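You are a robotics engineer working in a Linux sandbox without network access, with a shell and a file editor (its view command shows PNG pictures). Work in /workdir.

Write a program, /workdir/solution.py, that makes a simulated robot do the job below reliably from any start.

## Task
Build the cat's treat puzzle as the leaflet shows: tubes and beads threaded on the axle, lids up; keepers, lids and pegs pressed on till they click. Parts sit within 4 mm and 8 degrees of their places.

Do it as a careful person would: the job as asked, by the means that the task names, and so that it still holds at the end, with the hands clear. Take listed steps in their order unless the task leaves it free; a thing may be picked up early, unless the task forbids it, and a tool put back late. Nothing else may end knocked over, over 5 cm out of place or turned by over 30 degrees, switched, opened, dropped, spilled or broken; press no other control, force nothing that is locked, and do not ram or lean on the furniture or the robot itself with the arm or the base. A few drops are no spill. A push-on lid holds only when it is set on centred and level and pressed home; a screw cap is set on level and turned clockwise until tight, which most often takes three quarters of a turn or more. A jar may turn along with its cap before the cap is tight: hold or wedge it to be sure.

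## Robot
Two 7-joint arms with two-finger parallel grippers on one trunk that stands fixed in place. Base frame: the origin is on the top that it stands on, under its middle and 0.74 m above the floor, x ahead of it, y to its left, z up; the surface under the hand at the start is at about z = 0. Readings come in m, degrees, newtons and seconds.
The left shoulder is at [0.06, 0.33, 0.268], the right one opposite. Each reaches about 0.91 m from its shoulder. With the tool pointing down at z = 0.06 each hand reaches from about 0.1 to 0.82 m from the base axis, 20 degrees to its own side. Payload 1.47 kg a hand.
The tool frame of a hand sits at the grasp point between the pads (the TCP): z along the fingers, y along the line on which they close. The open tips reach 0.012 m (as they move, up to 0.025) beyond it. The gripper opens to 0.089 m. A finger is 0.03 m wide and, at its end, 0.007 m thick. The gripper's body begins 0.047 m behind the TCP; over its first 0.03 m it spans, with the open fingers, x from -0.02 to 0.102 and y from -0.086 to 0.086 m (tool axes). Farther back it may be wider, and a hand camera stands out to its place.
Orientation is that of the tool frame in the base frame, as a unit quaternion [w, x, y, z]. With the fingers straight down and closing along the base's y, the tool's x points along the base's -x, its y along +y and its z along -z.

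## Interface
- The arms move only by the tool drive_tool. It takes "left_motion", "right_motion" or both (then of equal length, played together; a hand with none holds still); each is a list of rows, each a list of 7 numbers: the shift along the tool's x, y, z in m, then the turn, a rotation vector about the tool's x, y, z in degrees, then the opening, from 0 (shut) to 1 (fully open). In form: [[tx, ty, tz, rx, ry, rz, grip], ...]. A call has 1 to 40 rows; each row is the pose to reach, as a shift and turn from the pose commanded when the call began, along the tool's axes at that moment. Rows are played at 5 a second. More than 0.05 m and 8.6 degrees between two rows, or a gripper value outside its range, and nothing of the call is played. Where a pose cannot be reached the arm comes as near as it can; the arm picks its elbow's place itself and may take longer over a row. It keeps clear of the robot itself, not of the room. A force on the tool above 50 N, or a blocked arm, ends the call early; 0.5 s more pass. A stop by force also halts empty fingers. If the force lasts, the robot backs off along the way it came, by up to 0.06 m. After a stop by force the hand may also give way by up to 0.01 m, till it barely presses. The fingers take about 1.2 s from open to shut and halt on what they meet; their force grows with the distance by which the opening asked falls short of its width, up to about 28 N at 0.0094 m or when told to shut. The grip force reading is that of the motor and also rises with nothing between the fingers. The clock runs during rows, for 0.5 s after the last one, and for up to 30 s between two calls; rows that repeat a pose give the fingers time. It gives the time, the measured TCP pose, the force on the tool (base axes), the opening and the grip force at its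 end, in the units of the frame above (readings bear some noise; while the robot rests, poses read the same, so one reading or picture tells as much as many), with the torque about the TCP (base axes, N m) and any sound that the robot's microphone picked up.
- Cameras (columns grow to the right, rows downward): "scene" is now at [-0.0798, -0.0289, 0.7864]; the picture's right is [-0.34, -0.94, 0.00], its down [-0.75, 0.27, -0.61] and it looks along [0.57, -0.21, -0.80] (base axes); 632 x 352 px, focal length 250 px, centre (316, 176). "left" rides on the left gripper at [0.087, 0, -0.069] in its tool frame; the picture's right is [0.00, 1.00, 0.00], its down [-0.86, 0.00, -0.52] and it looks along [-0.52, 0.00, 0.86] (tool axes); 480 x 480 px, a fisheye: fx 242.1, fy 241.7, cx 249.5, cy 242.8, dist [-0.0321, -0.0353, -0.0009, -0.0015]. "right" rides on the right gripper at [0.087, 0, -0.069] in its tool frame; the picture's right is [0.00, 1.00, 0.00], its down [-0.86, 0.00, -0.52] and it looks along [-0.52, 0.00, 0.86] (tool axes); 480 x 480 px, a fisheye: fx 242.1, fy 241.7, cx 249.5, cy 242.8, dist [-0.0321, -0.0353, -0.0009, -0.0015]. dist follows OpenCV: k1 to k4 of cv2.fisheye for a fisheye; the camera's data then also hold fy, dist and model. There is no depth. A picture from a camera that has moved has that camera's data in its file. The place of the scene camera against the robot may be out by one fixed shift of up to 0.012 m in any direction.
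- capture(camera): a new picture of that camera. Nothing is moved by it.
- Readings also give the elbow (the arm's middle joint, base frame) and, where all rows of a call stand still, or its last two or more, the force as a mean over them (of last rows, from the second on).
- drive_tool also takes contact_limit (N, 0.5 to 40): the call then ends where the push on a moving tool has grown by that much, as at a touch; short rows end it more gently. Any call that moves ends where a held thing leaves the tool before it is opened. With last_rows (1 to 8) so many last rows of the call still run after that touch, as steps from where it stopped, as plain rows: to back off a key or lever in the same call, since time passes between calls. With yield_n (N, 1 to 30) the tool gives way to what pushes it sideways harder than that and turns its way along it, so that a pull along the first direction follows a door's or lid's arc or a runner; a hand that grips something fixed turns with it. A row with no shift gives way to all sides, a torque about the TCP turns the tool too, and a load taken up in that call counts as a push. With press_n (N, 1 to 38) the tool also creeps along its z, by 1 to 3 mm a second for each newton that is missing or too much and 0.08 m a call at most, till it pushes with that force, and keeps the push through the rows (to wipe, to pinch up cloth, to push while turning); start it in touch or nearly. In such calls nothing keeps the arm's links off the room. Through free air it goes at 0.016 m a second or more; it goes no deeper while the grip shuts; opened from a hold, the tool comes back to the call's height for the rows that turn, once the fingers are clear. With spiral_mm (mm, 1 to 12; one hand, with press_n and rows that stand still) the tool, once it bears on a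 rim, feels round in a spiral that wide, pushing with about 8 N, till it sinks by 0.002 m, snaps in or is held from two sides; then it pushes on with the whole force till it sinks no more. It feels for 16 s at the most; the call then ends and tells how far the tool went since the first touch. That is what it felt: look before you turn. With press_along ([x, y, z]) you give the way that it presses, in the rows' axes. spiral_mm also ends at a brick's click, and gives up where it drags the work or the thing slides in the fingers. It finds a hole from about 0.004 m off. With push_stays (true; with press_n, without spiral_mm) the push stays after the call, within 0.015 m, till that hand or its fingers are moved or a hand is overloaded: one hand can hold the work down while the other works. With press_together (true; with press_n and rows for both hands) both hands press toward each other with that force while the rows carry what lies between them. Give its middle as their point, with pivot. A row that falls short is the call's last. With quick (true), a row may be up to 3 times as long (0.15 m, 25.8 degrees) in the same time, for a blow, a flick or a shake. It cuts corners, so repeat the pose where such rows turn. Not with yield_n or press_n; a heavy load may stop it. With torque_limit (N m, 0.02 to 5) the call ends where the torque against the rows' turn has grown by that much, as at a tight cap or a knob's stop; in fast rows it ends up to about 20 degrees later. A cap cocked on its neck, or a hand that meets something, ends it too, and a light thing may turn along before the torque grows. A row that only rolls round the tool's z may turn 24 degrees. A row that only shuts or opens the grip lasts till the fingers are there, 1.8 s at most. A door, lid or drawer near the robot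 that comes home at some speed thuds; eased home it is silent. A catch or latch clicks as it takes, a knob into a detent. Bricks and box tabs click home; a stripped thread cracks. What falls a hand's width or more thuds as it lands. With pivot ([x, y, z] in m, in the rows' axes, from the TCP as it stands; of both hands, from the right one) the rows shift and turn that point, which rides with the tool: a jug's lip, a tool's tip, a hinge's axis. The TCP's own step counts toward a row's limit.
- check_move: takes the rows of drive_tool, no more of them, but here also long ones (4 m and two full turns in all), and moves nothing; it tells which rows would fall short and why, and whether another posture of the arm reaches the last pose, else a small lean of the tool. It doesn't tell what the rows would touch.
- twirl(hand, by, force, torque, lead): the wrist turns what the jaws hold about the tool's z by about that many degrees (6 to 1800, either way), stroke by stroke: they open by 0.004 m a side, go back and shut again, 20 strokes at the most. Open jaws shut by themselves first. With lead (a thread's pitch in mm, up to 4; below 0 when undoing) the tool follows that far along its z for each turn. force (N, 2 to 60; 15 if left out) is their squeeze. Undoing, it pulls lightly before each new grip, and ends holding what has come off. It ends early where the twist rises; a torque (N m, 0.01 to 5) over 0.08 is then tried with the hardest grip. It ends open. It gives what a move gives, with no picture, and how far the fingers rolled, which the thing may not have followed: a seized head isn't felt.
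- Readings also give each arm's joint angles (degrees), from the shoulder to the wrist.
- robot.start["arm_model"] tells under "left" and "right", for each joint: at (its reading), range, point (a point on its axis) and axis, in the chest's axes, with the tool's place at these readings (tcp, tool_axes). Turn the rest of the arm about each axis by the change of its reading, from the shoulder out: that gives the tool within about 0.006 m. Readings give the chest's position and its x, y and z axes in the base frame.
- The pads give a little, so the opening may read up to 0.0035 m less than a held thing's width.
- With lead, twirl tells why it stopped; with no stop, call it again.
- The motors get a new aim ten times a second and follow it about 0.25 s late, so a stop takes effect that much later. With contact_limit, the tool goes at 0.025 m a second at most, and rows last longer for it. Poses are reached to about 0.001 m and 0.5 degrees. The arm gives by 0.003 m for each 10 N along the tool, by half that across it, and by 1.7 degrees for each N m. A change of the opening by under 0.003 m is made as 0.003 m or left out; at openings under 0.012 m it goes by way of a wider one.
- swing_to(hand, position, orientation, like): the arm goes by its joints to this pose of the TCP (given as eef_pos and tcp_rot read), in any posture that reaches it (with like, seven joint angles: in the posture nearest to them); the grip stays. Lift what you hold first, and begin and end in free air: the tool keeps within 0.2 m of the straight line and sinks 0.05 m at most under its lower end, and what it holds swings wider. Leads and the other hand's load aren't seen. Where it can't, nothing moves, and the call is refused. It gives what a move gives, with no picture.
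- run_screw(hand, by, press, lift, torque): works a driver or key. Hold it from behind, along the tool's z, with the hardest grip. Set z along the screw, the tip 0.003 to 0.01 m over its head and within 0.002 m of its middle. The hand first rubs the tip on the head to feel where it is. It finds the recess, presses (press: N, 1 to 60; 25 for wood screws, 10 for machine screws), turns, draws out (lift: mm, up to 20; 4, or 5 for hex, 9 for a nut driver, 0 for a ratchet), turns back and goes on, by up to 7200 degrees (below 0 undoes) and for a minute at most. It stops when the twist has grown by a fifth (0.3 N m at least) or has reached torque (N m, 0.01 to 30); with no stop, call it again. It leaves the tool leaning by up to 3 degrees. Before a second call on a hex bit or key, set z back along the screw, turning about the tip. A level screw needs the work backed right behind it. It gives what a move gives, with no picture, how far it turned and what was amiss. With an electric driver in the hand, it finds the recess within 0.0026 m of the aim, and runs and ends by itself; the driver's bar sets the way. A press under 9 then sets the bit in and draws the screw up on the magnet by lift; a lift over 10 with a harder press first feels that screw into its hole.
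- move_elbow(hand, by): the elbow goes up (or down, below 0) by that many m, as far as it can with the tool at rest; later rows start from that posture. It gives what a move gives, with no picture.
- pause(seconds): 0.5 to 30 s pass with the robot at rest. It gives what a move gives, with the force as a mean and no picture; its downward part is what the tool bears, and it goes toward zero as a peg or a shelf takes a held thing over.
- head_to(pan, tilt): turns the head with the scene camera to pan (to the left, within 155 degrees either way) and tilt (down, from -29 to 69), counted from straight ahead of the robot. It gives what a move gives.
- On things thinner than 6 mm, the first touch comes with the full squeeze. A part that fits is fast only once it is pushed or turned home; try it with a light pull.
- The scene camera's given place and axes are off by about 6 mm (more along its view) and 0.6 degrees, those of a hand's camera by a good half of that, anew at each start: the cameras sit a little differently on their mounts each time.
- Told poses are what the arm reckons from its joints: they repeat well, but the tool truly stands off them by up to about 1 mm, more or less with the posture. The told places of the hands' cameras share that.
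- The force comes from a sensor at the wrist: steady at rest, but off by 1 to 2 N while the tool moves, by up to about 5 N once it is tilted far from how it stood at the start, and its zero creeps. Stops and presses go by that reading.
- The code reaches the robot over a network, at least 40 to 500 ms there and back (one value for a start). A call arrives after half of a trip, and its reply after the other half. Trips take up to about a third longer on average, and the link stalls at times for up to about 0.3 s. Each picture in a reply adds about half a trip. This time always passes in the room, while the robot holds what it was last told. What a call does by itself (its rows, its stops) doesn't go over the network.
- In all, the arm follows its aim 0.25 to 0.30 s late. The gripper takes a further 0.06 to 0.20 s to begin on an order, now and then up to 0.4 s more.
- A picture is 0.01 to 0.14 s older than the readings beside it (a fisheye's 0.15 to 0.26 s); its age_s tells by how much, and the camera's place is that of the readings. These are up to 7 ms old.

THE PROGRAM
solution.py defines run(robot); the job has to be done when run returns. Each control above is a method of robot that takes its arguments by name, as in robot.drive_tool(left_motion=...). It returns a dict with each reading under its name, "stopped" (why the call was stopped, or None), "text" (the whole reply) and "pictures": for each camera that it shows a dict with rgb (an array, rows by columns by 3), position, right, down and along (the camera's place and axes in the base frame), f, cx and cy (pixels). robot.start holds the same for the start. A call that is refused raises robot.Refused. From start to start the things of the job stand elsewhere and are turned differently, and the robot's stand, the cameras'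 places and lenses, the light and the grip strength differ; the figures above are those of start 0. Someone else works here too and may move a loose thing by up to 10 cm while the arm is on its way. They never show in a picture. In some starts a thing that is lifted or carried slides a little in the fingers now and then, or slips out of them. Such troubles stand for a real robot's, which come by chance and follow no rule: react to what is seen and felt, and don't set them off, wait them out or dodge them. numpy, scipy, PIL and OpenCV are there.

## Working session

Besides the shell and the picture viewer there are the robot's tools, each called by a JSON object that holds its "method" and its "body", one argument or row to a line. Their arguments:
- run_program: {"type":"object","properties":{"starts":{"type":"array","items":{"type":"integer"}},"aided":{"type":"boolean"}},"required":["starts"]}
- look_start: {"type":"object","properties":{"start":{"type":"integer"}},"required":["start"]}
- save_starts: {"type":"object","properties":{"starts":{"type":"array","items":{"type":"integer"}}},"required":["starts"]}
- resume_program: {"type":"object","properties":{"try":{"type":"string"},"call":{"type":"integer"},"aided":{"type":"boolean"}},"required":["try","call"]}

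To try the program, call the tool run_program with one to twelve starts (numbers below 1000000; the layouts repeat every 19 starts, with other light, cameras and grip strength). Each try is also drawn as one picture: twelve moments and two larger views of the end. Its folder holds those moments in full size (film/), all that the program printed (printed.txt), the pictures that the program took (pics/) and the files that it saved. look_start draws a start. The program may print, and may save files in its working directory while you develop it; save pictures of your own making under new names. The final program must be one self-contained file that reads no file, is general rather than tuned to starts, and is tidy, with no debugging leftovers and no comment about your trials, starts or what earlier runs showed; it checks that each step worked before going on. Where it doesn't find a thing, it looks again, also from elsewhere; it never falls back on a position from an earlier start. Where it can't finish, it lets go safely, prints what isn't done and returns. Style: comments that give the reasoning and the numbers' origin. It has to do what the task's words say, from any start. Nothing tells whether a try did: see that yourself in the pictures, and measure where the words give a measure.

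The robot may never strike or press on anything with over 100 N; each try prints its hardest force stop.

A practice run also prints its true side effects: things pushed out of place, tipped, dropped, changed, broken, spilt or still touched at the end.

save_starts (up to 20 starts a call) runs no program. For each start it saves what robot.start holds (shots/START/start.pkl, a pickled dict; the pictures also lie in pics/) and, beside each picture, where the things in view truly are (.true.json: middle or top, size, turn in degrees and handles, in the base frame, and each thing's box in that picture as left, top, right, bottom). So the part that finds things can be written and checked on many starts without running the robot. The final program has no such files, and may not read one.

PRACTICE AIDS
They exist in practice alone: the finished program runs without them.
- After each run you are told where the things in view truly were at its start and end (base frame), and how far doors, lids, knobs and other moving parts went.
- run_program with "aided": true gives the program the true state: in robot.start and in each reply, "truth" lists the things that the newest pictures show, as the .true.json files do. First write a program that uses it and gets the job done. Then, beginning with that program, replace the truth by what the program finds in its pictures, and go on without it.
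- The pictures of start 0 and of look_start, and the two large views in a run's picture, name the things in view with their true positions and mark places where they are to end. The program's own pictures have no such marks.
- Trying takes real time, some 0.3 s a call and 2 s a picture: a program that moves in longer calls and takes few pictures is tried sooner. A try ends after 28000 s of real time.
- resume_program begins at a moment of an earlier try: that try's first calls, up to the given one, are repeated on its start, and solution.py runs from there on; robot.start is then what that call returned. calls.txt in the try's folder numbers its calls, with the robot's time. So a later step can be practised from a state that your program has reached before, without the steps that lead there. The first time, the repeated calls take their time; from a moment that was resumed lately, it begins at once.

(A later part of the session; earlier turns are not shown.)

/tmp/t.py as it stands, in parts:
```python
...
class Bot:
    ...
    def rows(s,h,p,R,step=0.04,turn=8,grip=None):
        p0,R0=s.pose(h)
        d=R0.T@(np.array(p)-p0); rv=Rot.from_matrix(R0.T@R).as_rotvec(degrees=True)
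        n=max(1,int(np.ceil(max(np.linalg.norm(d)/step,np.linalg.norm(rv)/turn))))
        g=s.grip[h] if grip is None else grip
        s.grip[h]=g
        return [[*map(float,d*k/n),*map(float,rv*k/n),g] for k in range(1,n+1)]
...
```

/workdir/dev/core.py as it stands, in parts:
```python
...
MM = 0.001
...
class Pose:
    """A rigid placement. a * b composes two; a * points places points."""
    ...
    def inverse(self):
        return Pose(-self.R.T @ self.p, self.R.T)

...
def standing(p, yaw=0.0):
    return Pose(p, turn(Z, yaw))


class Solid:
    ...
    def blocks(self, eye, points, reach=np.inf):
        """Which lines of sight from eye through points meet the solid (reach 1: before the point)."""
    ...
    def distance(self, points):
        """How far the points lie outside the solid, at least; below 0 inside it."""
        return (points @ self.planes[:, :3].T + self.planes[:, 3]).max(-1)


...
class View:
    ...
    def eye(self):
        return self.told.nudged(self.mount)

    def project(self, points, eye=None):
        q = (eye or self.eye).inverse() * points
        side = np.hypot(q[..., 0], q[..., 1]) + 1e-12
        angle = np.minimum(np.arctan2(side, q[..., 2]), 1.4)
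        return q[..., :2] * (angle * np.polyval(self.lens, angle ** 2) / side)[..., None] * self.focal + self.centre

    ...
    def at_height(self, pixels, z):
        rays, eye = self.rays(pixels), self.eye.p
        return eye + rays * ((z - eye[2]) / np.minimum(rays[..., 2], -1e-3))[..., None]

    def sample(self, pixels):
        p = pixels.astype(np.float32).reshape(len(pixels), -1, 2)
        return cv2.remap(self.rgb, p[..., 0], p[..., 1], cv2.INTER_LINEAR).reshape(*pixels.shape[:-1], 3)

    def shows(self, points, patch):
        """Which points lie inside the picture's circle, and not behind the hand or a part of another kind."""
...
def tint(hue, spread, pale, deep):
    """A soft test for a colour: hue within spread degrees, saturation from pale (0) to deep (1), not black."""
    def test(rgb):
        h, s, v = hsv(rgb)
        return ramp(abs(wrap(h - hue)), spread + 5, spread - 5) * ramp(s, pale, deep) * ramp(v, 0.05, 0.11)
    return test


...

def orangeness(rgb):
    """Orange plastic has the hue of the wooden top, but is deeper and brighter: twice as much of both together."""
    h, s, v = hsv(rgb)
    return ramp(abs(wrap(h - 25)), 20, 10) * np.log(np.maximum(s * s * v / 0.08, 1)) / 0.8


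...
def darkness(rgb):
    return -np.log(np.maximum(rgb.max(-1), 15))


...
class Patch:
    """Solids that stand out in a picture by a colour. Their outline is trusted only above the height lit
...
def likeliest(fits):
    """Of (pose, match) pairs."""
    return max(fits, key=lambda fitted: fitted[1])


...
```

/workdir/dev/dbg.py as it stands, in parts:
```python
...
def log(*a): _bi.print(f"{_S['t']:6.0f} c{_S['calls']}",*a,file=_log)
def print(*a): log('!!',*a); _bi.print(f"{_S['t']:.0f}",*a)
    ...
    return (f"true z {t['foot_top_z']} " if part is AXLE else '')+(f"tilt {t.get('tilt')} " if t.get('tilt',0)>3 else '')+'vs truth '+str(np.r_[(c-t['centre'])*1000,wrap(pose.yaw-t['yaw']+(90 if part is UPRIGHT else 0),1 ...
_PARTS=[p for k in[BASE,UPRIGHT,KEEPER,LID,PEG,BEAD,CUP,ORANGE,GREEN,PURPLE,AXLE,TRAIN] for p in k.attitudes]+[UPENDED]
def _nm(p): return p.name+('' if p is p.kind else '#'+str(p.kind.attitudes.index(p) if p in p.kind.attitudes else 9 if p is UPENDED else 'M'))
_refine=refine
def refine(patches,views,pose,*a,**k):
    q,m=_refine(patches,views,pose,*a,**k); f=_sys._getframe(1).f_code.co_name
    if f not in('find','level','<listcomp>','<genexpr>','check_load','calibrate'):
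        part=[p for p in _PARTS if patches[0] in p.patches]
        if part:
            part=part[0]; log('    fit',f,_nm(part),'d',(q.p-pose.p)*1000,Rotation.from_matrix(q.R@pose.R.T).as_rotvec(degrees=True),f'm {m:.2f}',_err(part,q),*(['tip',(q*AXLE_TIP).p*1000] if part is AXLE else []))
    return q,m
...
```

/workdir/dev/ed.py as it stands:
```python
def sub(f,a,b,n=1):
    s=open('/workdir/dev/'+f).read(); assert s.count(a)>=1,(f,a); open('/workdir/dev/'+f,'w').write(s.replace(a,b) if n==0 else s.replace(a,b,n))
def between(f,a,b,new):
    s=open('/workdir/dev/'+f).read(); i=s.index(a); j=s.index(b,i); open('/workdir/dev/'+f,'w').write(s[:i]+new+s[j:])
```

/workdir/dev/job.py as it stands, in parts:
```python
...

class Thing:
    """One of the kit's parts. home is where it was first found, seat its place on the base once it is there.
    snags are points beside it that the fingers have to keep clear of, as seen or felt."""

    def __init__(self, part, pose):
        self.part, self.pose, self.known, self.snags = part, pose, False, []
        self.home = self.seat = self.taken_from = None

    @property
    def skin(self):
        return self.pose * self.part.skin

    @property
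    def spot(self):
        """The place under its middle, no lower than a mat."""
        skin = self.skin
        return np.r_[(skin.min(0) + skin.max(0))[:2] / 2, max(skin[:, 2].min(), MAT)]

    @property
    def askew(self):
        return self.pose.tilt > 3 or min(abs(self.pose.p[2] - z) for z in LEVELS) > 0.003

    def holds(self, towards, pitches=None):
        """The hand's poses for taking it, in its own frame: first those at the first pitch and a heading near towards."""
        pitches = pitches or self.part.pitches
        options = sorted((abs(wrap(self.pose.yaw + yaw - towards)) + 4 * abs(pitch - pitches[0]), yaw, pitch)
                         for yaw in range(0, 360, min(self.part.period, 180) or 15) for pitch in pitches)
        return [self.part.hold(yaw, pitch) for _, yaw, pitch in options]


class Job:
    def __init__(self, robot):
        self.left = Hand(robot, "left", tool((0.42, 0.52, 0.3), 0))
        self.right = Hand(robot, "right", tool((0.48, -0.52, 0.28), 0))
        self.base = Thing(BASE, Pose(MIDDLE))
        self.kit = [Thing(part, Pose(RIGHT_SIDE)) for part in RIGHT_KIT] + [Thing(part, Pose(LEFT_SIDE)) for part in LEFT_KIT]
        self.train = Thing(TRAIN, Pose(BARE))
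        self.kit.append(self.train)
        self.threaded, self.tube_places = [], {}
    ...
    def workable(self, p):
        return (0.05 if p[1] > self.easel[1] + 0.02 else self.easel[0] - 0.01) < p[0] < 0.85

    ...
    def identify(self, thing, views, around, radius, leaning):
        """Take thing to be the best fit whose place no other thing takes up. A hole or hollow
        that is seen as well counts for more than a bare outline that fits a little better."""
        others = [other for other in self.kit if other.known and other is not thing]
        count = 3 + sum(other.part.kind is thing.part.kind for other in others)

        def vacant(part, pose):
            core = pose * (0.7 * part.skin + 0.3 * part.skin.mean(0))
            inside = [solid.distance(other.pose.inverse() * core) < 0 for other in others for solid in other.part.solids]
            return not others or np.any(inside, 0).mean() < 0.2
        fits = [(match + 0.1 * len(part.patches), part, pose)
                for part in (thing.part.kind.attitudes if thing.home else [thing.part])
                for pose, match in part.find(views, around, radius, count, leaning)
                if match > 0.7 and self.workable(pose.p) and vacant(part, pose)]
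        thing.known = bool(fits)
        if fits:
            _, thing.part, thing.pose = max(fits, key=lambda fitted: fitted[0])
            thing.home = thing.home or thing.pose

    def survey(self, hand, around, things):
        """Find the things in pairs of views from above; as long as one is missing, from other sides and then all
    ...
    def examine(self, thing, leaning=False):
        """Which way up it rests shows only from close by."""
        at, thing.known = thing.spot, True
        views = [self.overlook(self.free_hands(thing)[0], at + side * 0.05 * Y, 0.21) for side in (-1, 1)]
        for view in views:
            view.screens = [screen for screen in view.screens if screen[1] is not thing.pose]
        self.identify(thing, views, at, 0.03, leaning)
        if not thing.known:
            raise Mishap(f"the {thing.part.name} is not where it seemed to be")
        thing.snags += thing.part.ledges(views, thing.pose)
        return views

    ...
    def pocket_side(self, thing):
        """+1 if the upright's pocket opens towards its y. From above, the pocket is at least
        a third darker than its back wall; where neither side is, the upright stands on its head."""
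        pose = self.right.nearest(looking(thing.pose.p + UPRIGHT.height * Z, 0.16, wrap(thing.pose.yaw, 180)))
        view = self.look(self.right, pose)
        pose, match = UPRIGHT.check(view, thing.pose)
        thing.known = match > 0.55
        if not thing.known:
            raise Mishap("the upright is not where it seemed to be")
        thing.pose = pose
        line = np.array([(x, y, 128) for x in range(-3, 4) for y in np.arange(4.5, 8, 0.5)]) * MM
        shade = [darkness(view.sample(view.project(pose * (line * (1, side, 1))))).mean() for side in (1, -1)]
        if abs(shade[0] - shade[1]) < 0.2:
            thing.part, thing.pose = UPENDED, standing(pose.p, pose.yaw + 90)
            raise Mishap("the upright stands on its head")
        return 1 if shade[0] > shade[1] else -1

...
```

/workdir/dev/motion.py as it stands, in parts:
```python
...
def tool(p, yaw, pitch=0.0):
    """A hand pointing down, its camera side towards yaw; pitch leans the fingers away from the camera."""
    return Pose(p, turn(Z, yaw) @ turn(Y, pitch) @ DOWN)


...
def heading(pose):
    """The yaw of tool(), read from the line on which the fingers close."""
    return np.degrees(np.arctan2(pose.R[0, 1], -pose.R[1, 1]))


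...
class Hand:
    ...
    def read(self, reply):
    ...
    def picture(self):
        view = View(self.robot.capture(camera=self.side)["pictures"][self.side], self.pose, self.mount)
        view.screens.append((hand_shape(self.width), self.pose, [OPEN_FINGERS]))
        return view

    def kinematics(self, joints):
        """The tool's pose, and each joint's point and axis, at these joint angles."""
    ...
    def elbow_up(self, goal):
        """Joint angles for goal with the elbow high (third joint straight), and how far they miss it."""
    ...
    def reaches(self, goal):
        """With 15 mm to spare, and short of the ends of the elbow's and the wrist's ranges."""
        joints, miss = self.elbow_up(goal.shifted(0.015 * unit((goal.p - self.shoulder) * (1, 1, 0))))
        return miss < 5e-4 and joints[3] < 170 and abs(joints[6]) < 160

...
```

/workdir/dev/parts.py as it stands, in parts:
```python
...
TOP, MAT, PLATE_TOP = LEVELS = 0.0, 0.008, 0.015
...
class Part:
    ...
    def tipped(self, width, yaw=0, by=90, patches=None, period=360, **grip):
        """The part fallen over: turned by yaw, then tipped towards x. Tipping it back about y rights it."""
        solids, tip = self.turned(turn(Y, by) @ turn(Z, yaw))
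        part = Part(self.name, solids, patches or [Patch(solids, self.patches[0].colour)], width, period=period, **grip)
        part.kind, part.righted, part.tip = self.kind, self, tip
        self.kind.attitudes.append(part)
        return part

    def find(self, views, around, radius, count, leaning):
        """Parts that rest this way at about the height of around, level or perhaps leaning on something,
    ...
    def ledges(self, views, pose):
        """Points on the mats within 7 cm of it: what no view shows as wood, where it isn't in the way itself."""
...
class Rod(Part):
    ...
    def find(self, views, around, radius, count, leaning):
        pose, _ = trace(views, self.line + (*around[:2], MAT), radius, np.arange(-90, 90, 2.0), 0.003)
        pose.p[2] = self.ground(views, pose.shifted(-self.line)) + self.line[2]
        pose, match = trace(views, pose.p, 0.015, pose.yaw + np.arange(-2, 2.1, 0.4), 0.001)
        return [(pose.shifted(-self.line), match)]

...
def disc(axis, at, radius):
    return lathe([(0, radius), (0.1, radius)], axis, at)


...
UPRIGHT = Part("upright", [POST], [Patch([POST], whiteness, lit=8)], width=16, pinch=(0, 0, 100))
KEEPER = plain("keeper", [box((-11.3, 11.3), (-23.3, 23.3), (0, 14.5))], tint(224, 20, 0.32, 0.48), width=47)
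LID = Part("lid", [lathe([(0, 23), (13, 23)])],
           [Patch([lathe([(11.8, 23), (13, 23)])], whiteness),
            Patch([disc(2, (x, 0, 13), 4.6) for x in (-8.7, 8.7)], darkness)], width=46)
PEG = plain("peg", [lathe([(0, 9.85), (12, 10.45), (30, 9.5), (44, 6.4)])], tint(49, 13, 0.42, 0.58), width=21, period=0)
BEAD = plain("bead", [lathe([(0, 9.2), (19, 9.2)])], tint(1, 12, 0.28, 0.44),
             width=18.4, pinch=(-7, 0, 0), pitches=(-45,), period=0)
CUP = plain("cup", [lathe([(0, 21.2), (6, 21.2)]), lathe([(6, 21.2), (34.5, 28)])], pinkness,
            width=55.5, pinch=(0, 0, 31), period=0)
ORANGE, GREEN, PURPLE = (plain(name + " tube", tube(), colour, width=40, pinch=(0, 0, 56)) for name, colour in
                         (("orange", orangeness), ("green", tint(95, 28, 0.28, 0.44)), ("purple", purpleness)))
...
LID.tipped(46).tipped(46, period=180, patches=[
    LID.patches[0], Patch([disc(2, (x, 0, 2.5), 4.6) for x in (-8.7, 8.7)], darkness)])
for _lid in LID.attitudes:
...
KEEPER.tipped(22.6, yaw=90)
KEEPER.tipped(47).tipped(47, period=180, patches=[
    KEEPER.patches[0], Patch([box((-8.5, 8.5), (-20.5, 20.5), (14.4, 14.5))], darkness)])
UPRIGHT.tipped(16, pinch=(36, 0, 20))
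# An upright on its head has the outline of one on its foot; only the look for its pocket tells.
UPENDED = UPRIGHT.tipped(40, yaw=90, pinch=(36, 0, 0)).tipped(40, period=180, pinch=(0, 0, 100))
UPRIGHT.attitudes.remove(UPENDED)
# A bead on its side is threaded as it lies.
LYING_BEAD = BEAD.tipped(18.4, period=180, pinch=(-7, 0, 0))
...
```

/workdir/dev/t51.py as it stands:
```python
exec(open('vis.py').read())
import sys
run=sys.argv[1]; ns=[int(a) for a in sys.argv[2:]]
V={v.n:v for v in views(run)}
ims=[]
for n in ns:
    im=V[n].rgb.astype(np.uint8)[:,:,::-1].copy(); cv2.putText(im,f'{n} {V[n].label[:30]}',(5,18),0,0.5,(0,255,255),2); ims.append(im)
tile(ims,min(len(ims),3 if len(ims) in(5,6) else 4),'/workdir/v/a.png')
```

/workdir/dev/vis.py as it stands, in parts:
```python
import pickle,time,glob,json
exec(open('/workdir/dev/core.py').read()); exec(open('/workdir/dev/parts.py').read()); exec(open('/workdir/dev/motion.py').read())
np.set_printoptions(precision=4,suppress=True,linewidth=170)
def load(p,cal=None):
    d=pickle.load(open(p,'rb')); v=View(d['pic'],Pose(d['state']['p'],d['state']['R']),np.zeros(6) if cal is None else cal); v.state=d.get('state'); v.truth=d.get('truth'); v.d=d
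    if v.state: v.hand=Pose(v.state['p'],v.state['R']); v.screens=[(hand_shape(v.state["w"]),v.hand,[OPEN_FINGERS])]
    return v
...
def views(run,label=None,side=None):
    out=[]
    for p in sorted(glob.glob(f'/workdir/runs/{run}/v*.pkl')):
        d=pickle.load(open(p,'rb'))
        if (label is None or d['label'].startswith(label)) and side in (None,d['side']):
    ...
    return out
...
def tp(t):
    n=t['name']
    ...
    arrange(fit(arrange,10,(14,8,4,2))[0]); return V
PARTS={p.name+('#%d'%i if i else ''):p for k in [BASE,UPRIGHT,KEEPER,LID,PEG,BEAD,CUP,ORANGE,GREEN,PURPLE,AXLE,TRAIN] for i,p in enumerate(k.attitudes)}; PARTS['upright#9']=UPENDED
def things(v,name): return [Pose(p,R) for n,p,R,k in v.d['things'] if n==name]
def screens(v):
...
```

View /workdir/v/a.png

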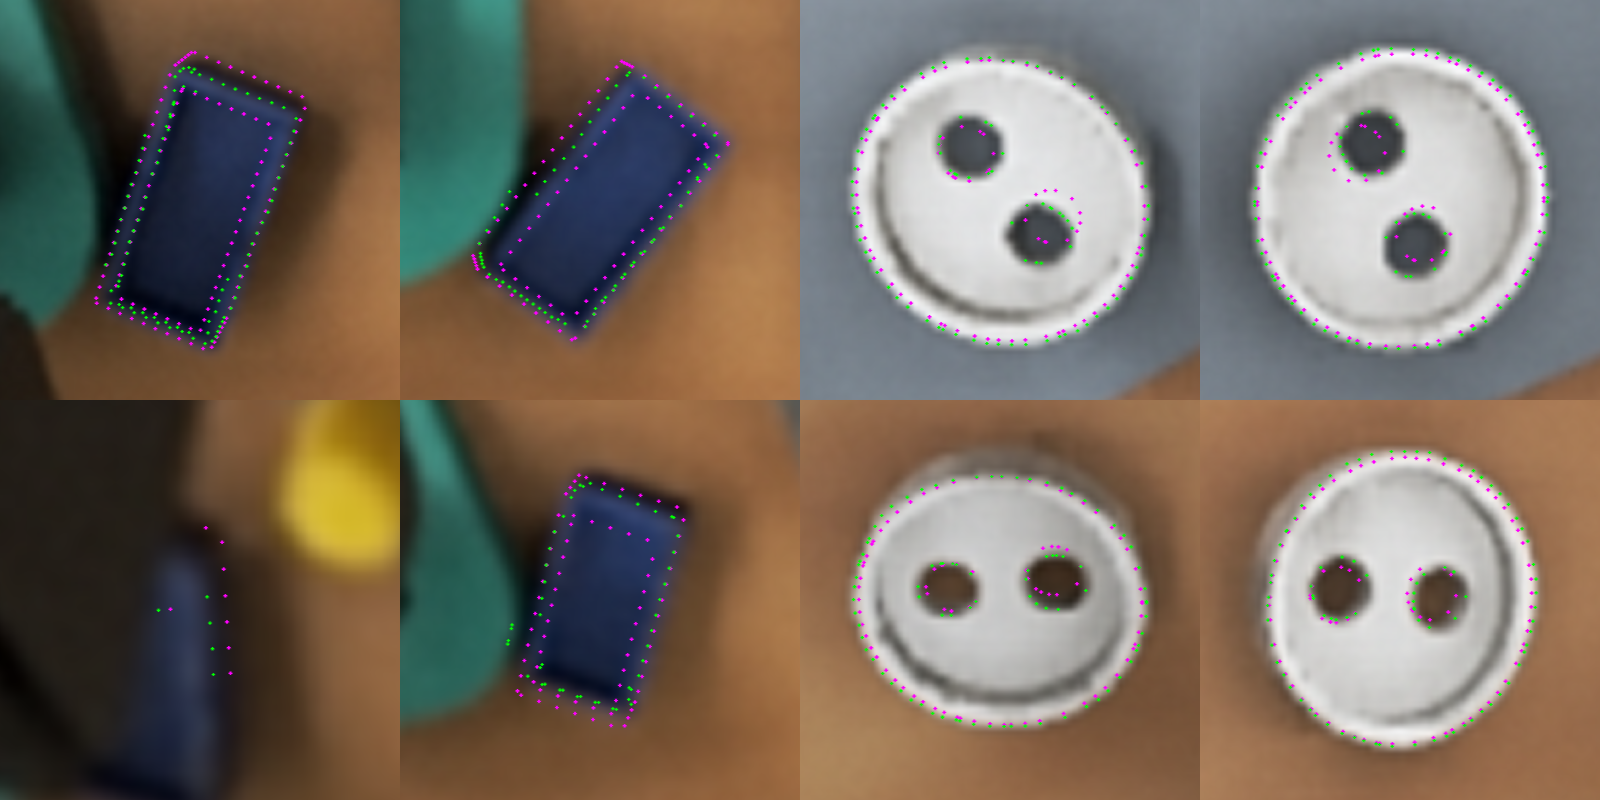

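```bash
cd /workdir/dev; cat > t72.py <<'E'
exec(open('vis.py').read())
V={v.n:v for v in views('026_start16')}
for (a,b),at in (((506,507),(477,122,8)),((512,513),(353,130,0)),((515,516),(350,134,0)),((502,503),(477,122,8))):
    vs=[V[a],V[b]]; out=[]
    for z in (2.5,5,6,7,8,9):
        P=[LID.patches[0],Patch([disc(2,(x,0,z),4.6) for x in(-8.7,8.7)],darkness)]
        out.append(likeliest(refine(P,vs,standing(np.array(at)/1000,yaw),(4,4,0,0,0,20)) for yaw in range(0,180,20))[1])
    out.append(likeliest(refine(LID.patches,vs,standing(np.array(at)/1000,yaw),(4,4,0,0,0,20)) for yaw in range(0,180,20))[1])
    print(a,np.round(out,2))
def blueness(rgb):
    r,g,b=np.moveaxis(np.log(rgb+8),-1,0)
    return np.maximum(b-g-2*np.maximum(r-g-0.2,0),-0.3)/0.45
NEW=[Patch(KEEPER.solids,blueness)]
face=np.array([(x,y,14.5) for x in np.linspace(-8,8,9) for y in np.linspace(-20,20,15)])*MM
def unev(v,p):
    pts=p*face; s=v.shows(pts,KEEPER.patches[0]); return darkness(v.sample(v.project(pts[s]))).std() if s.sum()>30 else np.nan
for n in (315,319,321,434,436,440,444,454):
    vs=[V[n],V[n+1]]
    for v in vs: screens(v); v.screens=[v.screens[0]]+[s for s in v.screens[1:] if s[0] is not KEEPER.solids or s[1].p[2]>0.1]
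    for at in ((0.435,-0.388,0),(0.481,-0.309,0.015)) if n>400 else ((0.435,-0.388,0),):
        r=[likeliest(refine(P,vs,standing(at,yaw),(4,4,0,0,0,20)) for yaw in range(0,180,15)) for P in (KEEPER.patches,NEW)]
        print(n,V[n].label[9:16],at,[round(m,2) for _,m in r],(r[1][0].p*1000).round(),round(r[1][0].yaw),[round(float(unev(v,r[1][0])),2) for v in vs])
R=[]
for run in sorted(glob.glob('/workdir/runs/02[2-5]_*')):
    run=run.split('/')[-1]; rows=[]
    for v in views(run,None,'right'):
        if v.label.startswith(('overlook<survey<set','pick<take_by<take<fit_keep')):
            for t in v.truth or []:
                if t['name']=='axle keeper' and t['centre'][2]<0.02 and t.get('tilt',0)<3:
                    screens(v); q=tp(t); q.p[2]=MAT
                    r=[likeliest(refine(P,[v],standing(q.p,q.yaw+by),(4,4,0,0,0,4),reaches=(9,4,2)) for by in(0,90)) for P in (KEEPER.patches,NEW)]
                    rows.append([r[0][1],r[1][1],np.linalg.norm(r[0][0].p-q.p)*1000,np.linalg.norm(r[1][0].p-q.p)*1000,unev(v,r[1][0])])
    if rows: rows=np.array(rows); print(run,len(rows),'min',rows.min(0)[:2].round(2),'mean',np.nanmean(rows,0).round(2),'max',np.nanmax(rows,0)[2:].round(2))
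E
python t72.py
```

```text
506 [0.71 0.82 0.84 0.72 0.74 0.67 0.59]
512 [0.76 0.91 0.98 0.91 0.79 0.79 0.73]
515 [0.79 0.92 0.93 0.94 0.92 0.84 0.74]
502 [0.73 0.81 0.86 0.78 0.81 0.7  0.61]
315 survey< (0.435, -0.388, 0) [np.float64(0.68), np.float64(0.96)] [ 435. -389.    0.] 51 [0.18, 0.15]
319 survey< (0.435, -0.388, 0) [np.float64(0.59), np.float64(0.85)] [ 435. -388.    0.] 51 [nan, 0.24]
321 examine (0.435, -0.388, 0) [np.float64(0.55), np.float64(0.89)] [ 435. -389.    0.] 51 [nan, 0.19]
434 examine (0.435, -0.388, 0) [np.float64(0.5), np.float64(0.83)] [ 434. -389.    0.] 51 [nan, nan]
434 examine (0.481, -0.309, 0.015) [np.float64(0.38), np.float64(0.36)] [ 488. -330.   15.] 87 [0.12, 0.02]
436 survey< (0.435, -0.388, 0) [np.float64(0.67), np.float64(0.93)] [ 435. -389.    0.] 49 [0.2, 0.09]
436 survey< (0.481, -0.309, 0.015) [np.float64(0.08), np.float64(0.08)] [ 481. -309.   15.] 12 [nan, nan]
440 examine (0.435, -0.388, 0) [np.float64(0.54), np.float64(0.91)] [ 435. -389.    0.] 50 [0.19, nan]
440 examine (0.481, -0.309, 0.015) [np.float64(0.0), np.float64(0.02)] [ 481. -309.   15.] 119 [0.06, 0.06]
444 examine (0.435, -0.388, 0) [np.float64(0.59), np.float64(0.89)] [ 435. -389.    0.] 51 [0.33, 0.13]
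444 examine (0.481, -0.309, 0.015) [np.float64(0.35), np.float64(0.36)] [ 488. -329.   15.] 88 [0.12, 0.01]
454 examine (0.435, -0.388, 0) [np.float64(0.62), np.float64(0.89)] [ 435. -389.    0.] 51 [0.3, 0.15]
454 examine (0.481, -0.309, 0.015) [np.float64(0.33), np.float64(0.33)] [ 487. -328.   15.] 88 [0.14, 0.01]
022_start11 15 min [0.69 0.69] mean [0.95 0.97 0.52 0.47 0.03] max [1.15 1.14 0.08]
022_start19 4 min [0.7 0.9] mean [0.89 0.97 1.34 1.16 0.01] max [2.07 1.99 0.02]
022_start20 15 min [0.91 0.83] mean [0.99 0.97 0.51 0.49 0.03] max [0.99 0.8  0.06]
022_start21 11 min [0.84 0.97] mean [0.97 0.99 1.34 1.22 0.03] max [2.98 1.81 0.07]
022_start22 4 min [0.69 0.96] mean [0.84 0.98 1.03 0.4  0.02] max [2.74 0.43 0.03]
022_start25 8 min [0.9  0.92] mean [0.97 0.99 2.08 2.05 0.02] max [2.46 2.49 0.03]
023_start16 15 min [0.67 0.85] mean [0.9  0.98 0.64 0.43 0.03] max [2.77 0.92 0.08]
023_start19 4 min [0.76 0.82] mean [0.9  0.94 1.48 1.37 0.02] max [2.36 1.98 0.03]
023_start22 20 min [0.52 0.91] mean [0.89 0.97 0.73 0.65 0.04] max [2.69 1.31 0.06]
023_start25 8 min [0.92 0.9 ] mean [0.98 0.99 2.38 2.36 0.02] max [2.72 2.74 0.03]
024_start19 8 min [0.77 0.96] mean [0.92 0.99 1.26 1.14 0.01] max [2.22 1.79 0.02]
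024_start22 11 min [0.67 0.96] mean [0.9  0.99 0.88 0.56 0.03] max [3.41 0.75 0.08]
024_start24 7 min [0.66 0.85] mean [0.89 0.96 1.21 0.95 0.04] max [2.71 1.77 0.06]
024_start25 11 min [0.94 0.96] mean [0.98 0.99 1.87 1.82 0.03] max [3.26 2.52 0.06]
025_start16 8 min [0.65 0.87] mean [0.89 0.96 0.57 0.5  0.04] max [0.9  0.84 0.08]
025_start19 7 min [0.68 0.92] mean [0.91 0.97 1.34 0.98 0.03] max [3.86 1.98 0.06]
025_start20 15 min [0.96 0.94] mean [0.99 0.99 0.36 0.36 0.02] max [0.77 0.72 0.05]
025_start26 15 min [0.96 0.89] mean [0.98 0.99 0.86 0.9  0.03] max [1.27 1.27 0.07]
```

```bash
cd /workdir/dev; cat > t73.py <<'E'
exec(open('vis.py').read())
import re
st=pickle.load(open('/workdir/shots/16/start.pkl','rb'))
class R: start=st
H={s:Hand(R,s,None) for s in('left','right')}
ck=pickle.load(open(glob.glob('/workdir/runs/025_start16/ck18*')[0],'rb')); e=ck['easel']; print(e)
E=np.array([(min(e[0]+0.12*a,0.37)-0.46*z,e[1]-a,z) for a in np.arange(0,0.52,0.02) for z in np.arange(0,0.29,0.02)])
def gap(h,J):
    pose,pts,_=h.kinematics(np.array(J,float)); up=np.linspace(pts[1],pts[3],12); fo=np.linspace(pts[3],pts[5],12)
    return [round(cKDTree(E).query(q)[0].min()*1000) for q in(up,fo)],(pts[3]*1000).round(),(pose.p*1000).round()
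h=H['right']
for J in ([56,62,-29,59,28,65,-99],[60,64,-36,59,35,66,-13],[38,41,11,91,-10,49,33],[42,42,7,91,-6,48,31],[41,56,1,63,13,77,37]): print(J,gap(h,J))
V={v.n:v for v in views('026_start16')}
for n in (363,364,365,366,367):
    J,m=h.elbow_up(V[n].hand); print(n,J.round(),round(m,4),gap(h,J),round(heading(V[n].hand)))
for p in((0.477,0.211),(0.577,0.215),(0.677,0.218),(0.68,0.128),(0.58,0.125),(0.48,0.12),(0.35,0.13),(0.33,0.25),(0.6,0.04),(0.7,0.04)):
    q=tool((*p,0.03),40); J,m=h.elbow_up(q); print(p,h.reaches(q),J.round(),gap(h,J))
h=H['left']
for p in((0.5,-0.2),(0.55,-0.3),(0.45,-0.4),(0.6,-0.1)):
    q=tool((*p,0.03),-40); J,m=h.elbow_up(q); print('left',p,h.reaches(q),J.round(),gap(h,J))
E
python t73.py; grep -c blocked ../runs/02*/log.txt | grep -v ':0'; grep -h blocked ../runs/026_start16/log.txt | cut -c1-150 | sed -n '1p;5p;9p'
```

```text
[0.377, 0.01299999999999998]
[56, 62, -29, 59, 28, 65, -99] ([76, 81], array([ 238., -112.,  365.]), array([585., 120.,  36.]))
[60, 64, -36, 59, 35, 66, -13] ([76, 72], array([ 228., -101.,  358.]), array([581., 126.,  34.]))
[38, 41, 11, 91, -10, 49, 33] ([124, 130], array([ 236., -180.,  455.]), array([480., 117.,  41.]))
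[42, 42, 7, 91, -6, 48, 31] ([125, 120], array([ 230., -168.,  451.]), array([471., 123.,  28.]))
[41, 56, 1, 63, 13, 77, 37] ([82, 110], array([ 265., -151.,  388.]), array([486., 120.,  38.]))
363 [ 41.  56.   0.  57.   0.  67. -86.] 0.0 ([82, 110], array([ 265., -151.,  388.]), array([581., 127.,  75.])) 127
364 [ 45.  69.   0.  34.   0.  77. -47.] 0.0001 ([37, 50], array([ 266., -122.,  324.]), array([566., 182.,  76.])) 92
365 [ 45.  69.   0.  34.   0.  77. -46.] 0.0001 ([36, 50], array([ 266., -123.,  323.]), array([567., 181.,  73.])) 92
366 [ 45.  71.   0.  30.   0.  79. -47.] 0.0001 ([29, 44], array([ 268., -122.,  315.]), array([568., 181.,  78.])) 92
367 [ 45.  71.   0.  27.  -0.  82. -46.] 0.0001 ([27, 42], array([ 268., -122.,  311.]), array([570., 180.,  94.])) 91
(0.477, 0.211) True [52. 56.  0. 64. -0. 59. 12.] ([95, 87], array([ 227., -114.,  386.]), array([477., 211.,  30.]))
(0.577, 0.215) False [47. 74.  0. 33. -0. 72.  7.] ([18, 30], array([ 264., -115.,  299.]), array([561., 198.,  30.]))
(0.677, 0.218) False [42. 82.  0. 18. -0. 75.  2.] ([9, 28], array([ 282., -133.,  255.]), array([616., 164.,  30.]))
(0.68, 0.128) False [36. 81.  0. 19. -0. 77. -4.] ([6, 45], array([ 299., -153.,  260.]), array([651., 106.,  30.]))
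(0.58, 0.125) True [41. 59.  0. 60. -0. 61.  1.] ([73, 99], array([ 269., -147.,  375.]), array([580., 125.,  30.]))
(0.48, 0.12) True [47. 42.  0. 91. -0. 48.  7.] ([129, 118], array([ 220., -159.,  451.]), array([480., 120.,  30.]))
(0.35, 0.13) True [ 58.  30.   0. 111.  -0.  39.  18.] ([160, 56], array([ 163., -167.,  495.]), array([350., 130.,  30.]))
(0.33, 0.25) True [65. 46.  0. 82. -0. 51. 25.] ([146, 77], array([ 165., -105.,  432.]), array([330., 250.,  30.]))
(0.6, 0.04) True [34. 50.  0. 77. -0. 54. -6.] ([96, 137], array([ 272., -185.,  418.]), array([600.,  40.,  30.]))
(0.7, 0.04) False [ 30.  82.   0.  18.  -0.  80. -10.] ([6, 61], array([ 318., -181.,  257.]), array([689.,  34.,  30.]))
left (0.5, -0.2) True [50. 58.  0. 61. -0. 60. 10.] ([143, 95], array([237., 117., 378.]), array([ 500., -200.,   30.]))
left (0.55, -0.3) False [52. 73.  0. 35. -0. 68. 12.] ([87, 55], array([241.,  97., 304.]), array([ 513., -252.,   30.]))
left (0.45, -0.4) False [62. 85.  0. 12. -0. 78. 22.] ([78, 11], array([200.,  69., 239.]), array([ 410., -324.,   30.]))
left (0.6, -0.1) True [39. 59.  0. 61. -0. 61. -1.] ([177, 155], array([277., 157., 376.]), array([ 600., -100.,   30.]))
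../runs/023_start16/log.txt:1
../runs/023_start19/log.txt:2
../runs/023_start22/log.txt:1
../runs/023_start25/log.txt:5
../runs/026_start16/log.txt:6
  1559 c301    STOP stopped in row 14 (right hand): the arm was blocked (upper arm on some None drive<follow<carry<travel<set_down<recover<hook
  2114 c542    STOP stopped in row 15 (right hand): the arm was blocked (upper arm on some None drive<follow<carry<travel<set_down<recover<hook
```

```bash
cd /workdir/dev; grep -h " grip " ../runs/02[345]*/log.txt | sed 's/.*J \[//; s/\]//' | awk '{print $4, $2}' | sort -n | head -5 | tr '\n' ';'; echo; cat > e5.py <<'E'
from ed import *
sub('core.py','''def orangeness(rgb)''','''def blueness(rgb):
    """Rises by 1 from the mat to a keeper, and as much from wood to a keeper's side that is black with shade."""
    r, g, b = np.moveaxis(np.log(rgb + 8), -1, 0)
    return np.maximum(b - g - 2 * np.maximum(r - g - 0.2, 0), -0.3) / 0.45


def orangeness(rgb)''')
sub('parts.py','tint(224, 20, 0.32, 0.48)','blueness')
sub('parts.py','(x, 0, 2.5), 4.6','(x, 0, 6), 4.6')
between('parts.py','KEEPER.tipped(47).tipped','UPRIGHT.tipped(16','')
between('parts.py','# An upright on its head has','# A bead on its side','''# On their heads, these two have the outline that they have on their feet; only a look at their tops tells.
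UPENDED = {KEEPER: KEEPER.tipped(47).tipped(47, period=180),
           UPRIGHT: UPRIGHT.tipped(40, yaw=90, pinch=(36, 0, 0)).tipped(40, period=180, pinch=(0, 0, 100))}
for _part in UPENDED:
    _part.attitudes.remove(UPENDED[_part])
''')
sub('job.py','thing.part, thing.pose = UPENDED, standing','thing.part, thing.pose = UPENDED[UPRIGHT], standing')
sub('motion.py','''        """With 15 mm to spare, and short of the ends of the elbow's and the wrist's ranges."""''','''        """With 15 mm to spare, and short of the ends of the elbow's and the wrist's ranges.
        Stretched any further, the upper arm would come down on the easel."""''')
sub('motion.py','and joints[3] < 170 and','and 45 < joints[3] < 170 and')
between('job.py','''        def vacant(part''','''        thing.known = bool(fits)''','''        def vacant(part, pose):
            core = pose * (0.7 * part.skin + 0.3 * part.skin.mean(0))
            for other in others:
                back, solids = other.pose.inverse(), other.part.solids
                sights = [(back * view.eye.p, back * core.mean(0, keepdims=True)) for view in views]
                alike = other.part.kind is part.kind and all(any(solid.blocks(*sight) for solid in solids) for sight in sights)
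                if alike or np.any([solid.distance(back * core) < 0 for solid in solids], 0).mean() > 0.2:
                    return False
            return True
        fits = [(match + 0.1 * len(part.patches), part, pose)
                for part in (thing.part.kind.attitudes if thing.home else [thing.part])
                for pose, match in part.find(views, around, radius, count, leaning)
                if match > 0.7 and self.workable(pose.p) and vacant(part, pose)]
''')
sub('job.py','''        """Take thing to be the best fit whose place no other thing takes up. A hole or hollow
        that is seen as well counts for more than a bare outline that fits a little better."""''','''        """Take thing to be the best fit whose place no other thing takes up, in the room or in all the pictures.
        Holes that are seen as well count for more than a bare outline that fits a little better."""''')
sub('job.py','''        thing.snags += thing.part.ledges(views, thing.pose)
''','''        if thing.part is KEEPER:
            # The brightness of its top varies by 8 % at most, that of its hollow by 13 % at least.
            top = thing.pose * (np.array(list(product(range(-8, 9, 2), range(-20, 21, 2), [14.5]))) * MM)
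            shades = [darkness(view.sample(view.project(top)))[view.shows(top, None)] for view in views]
            if any(len(shade) > 100 and shade.std() > 0.11 for shade in shades):
                thing.part = UPENDED[KEEPER]
        thing.snags += thing.part.ledges(views, thing.pose)
''')
sub('dbg.py','for p in k.attitudes]+[UPENDED]','for p in k.attitudes[:3]+([UPENDED[k]] if k is KEEPER else k.attitudes[3:])]+[UPENDED[UPRIGHT]]')
sub('dbg.py',"9 if p is UPENDED else","9 if p in UPENDED.values() else")
sub('vis.py',"PARTS['upright#9']=UPENDED","PARTS['upright#9']=UPENDED[UPRIGHT]; PARTS['keeper#9']=PARTS['keeper#3']=UPENDED[KEEPER]")
E
python e5.py; ./mk.sh
cat > t74.py <<'E'
# false positives: look for a (non-existent) lost thing of each kind in survey pairs
exec(open('vis.py').read()); exec(open('job.py').read())
import sys
src=open('job.py').read()
for a in sys.argv[1:]:
    run,n=a.split(':'); V={v.n:v for v in views(run)}; vs=[V[int(n)],V[int(n)+1]]
    for v in vs: screens(v)
    j=Job.__new__(Job); j.easel=(0.37,0.03); j.kit=[]
    for nm,p,R,k in vs[0].d['things'][1:]:
        if nm in PARTS: t=Thing(PARTS[nm],Pose(p,R)); t.known=k; t.home=t.pose; j.kit.append(t)
    lost=[t.part.name for t in j.kit if not t.known]
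    mid=(vs[0].at_height(vs[0].centre,MAT)+vs[1].at_height(vs[1].centre,MAT))/2; out=[]
    exec(src.replace('match > 0.7 and','match > 0.3 and').replace("        thing.known = bool(fits)","        self.fits=fits; thing.known = bool(fits)").replace('class Job','class Job2').replace('class Thing','class Thing2')); j.__class__=Job2
    for kind in (UPRIGHT,KEEPER,LID,PEG,BEAD,CUP,ORANGE,GREEN,PURPLE):
        t=Thing(kind,Pose(mid)); t.home=t.pose; t0=time.time(); j.identify(t,vs,mid,0.24,True)
        if t.known: m=max(f[0]-0.1*len(f[1].patches) for f in j.fits); out.append(f'{kind.name} {m:.2f} {(t.pose.p*1000).round().astype(int)} t{t.pose.tilt:.0f} {time.time()-t0:.0f}s')
    print(a,vs[0].label[9:16],'unknown:',[n for n in lost if 'tube' not in n and 'axle' not in n],*out,sep=' | ')
E
timeout 570 python t74.py 026_start16:315 026_start16:438 026_start16:492 025_start20:77 025_start19:79
```

```text
58 61;59 59;59 61;60 59;63 57;
1935 ../solution.py
026_start16:315 | survey< | unknown: | ['keeper', 'bead', 'bead'] | upright 0.56 [ 422 -460   19] t14 10s | keeper 0.95 [ 435 -389    0] t0 10s | lid 0.44 [ 431 -462    4] t32 12s | cup 0.30 [ 419 -406    5] t32 6s | orange tube 0.44 [ 401 -576   21] t53 6s | purple tube 0.46 [ 641 -496   30] t45 6s
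026_start16:438 | survey< | unknown: | ['keeper', 'keeper', 'bead', 'bead'] | upright 0.35 [ 408 -496    6] t9 11s | keeper 0.97 [ 435 -389    0] t0 10s | lid 0.53 [ 484 -447    1] t9 15s | cup 0.42 [ 470 -315   15] t0 7s | orange tube 0.38 [ 395 -594   13] t48 8s
026_start16:492 | survey< | unknown: | ['keeper', 'keeper', 'bead', 'bead', 'lid'] | upright 0.54 [ 362 -375   47] t59 10s | keeper 0.90 [ 465 -126    5] t3 8s | lid 0.91 [ 523 -159   15] t0 10s | cup 0.88 [ 438 -391    8] t0 5s | orange tube 0.40 [ 538 -390    7] t27 6s
025_start20:77 | survey< | unknown: | ['bead', 'bead', 'lid'] | upright 0.90 [ 469 -317    2] t0 8s | keeper 1.00 [ 417 -202    8] t0 10s | lid 0.89 [526 -80  13] t26 10s | cup 0.74 [ 417 -200   15] t0 5s
025_start19:79 | survey< | unknown: | ['peg', 'bead', 'bead'] | upright 0.69 [ 529 -295   15] t0 10s | keeper 0.53 [ 667 -455    8] t0 13s | lid 0.92 [ 530 -334   15] t0 14s | peg 0.89 [ 463 -376    0] t0 6s | cup 0.57 [ 546 -243    3] t24 7s | orange tube 0.33 [ 405 -570   19] t52 7s | purple tube 0.61 [ 660 -500    5] t17 6s
```

```bash
cd /workdir/dev; cat > e6.py <<'E'
from ed import *
sub('job.py','''            return True
        fits = [(match''','''            # A scrap of an outline fits anywhere, so most of it has to show in one picture.
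            return max(view.shows(core, None).mean() for view in views) > 0.6
        fits = [(match''')
E
python e6.py; timeout 570 python t74.py 026_start16:492 025_start20:77 025_start19:79 025_start16:77; python t51.py 026_start16 492 493 434 435
```

```text
026_start16:492 | survey< | unknown: | ['keeper', 'keeper', 'bead', 'bead', 'lid'] | upright 0.54 [ 362 -375   47] t59 11s | keeper 0.81 [ 439 -123   15] t0 10s | lid 0.91 [ 523 -159   15] t0 10s | orange tube 0.40 [ 538 -390    7] t27 6s
025_start20:77 | survey< | unknown: | ['bead', 'bead', 'lid'] | upright 0.41 [ 373 -155   15] t0 8s | keeper 0.81 [ 373 -207   10] t24 10s | lid 0.89 [526 -80  13] t26 10s
025_start19:79 | survey< | unknown: | ['peg', 'bead', 'bead'] | upright 0.43 [ 581 -342    6] t28 10s | keeper 0.53 [ 667 -455    8] t0 11s | lid 0.33 [ 492 -452    3] t30 11s | peg 0.89 [ 463 -376    0] t0 4s | orange tube 0.33 [ 405 -570   19] t52 6s | purple tube 0.61 [ 660 -500    5] t17 5s
025_start16:77 | survey< | unknown: | ['bead', 'bead', 'lid'] | upright 0.56 [ 617 -182   17] t18 9s | keeper 0.37 [569 -48   1] t2 13s | lid 1.00 [569 -50   0] t0 12s | bead 0.90 [366 -72  31] t63 2s
```

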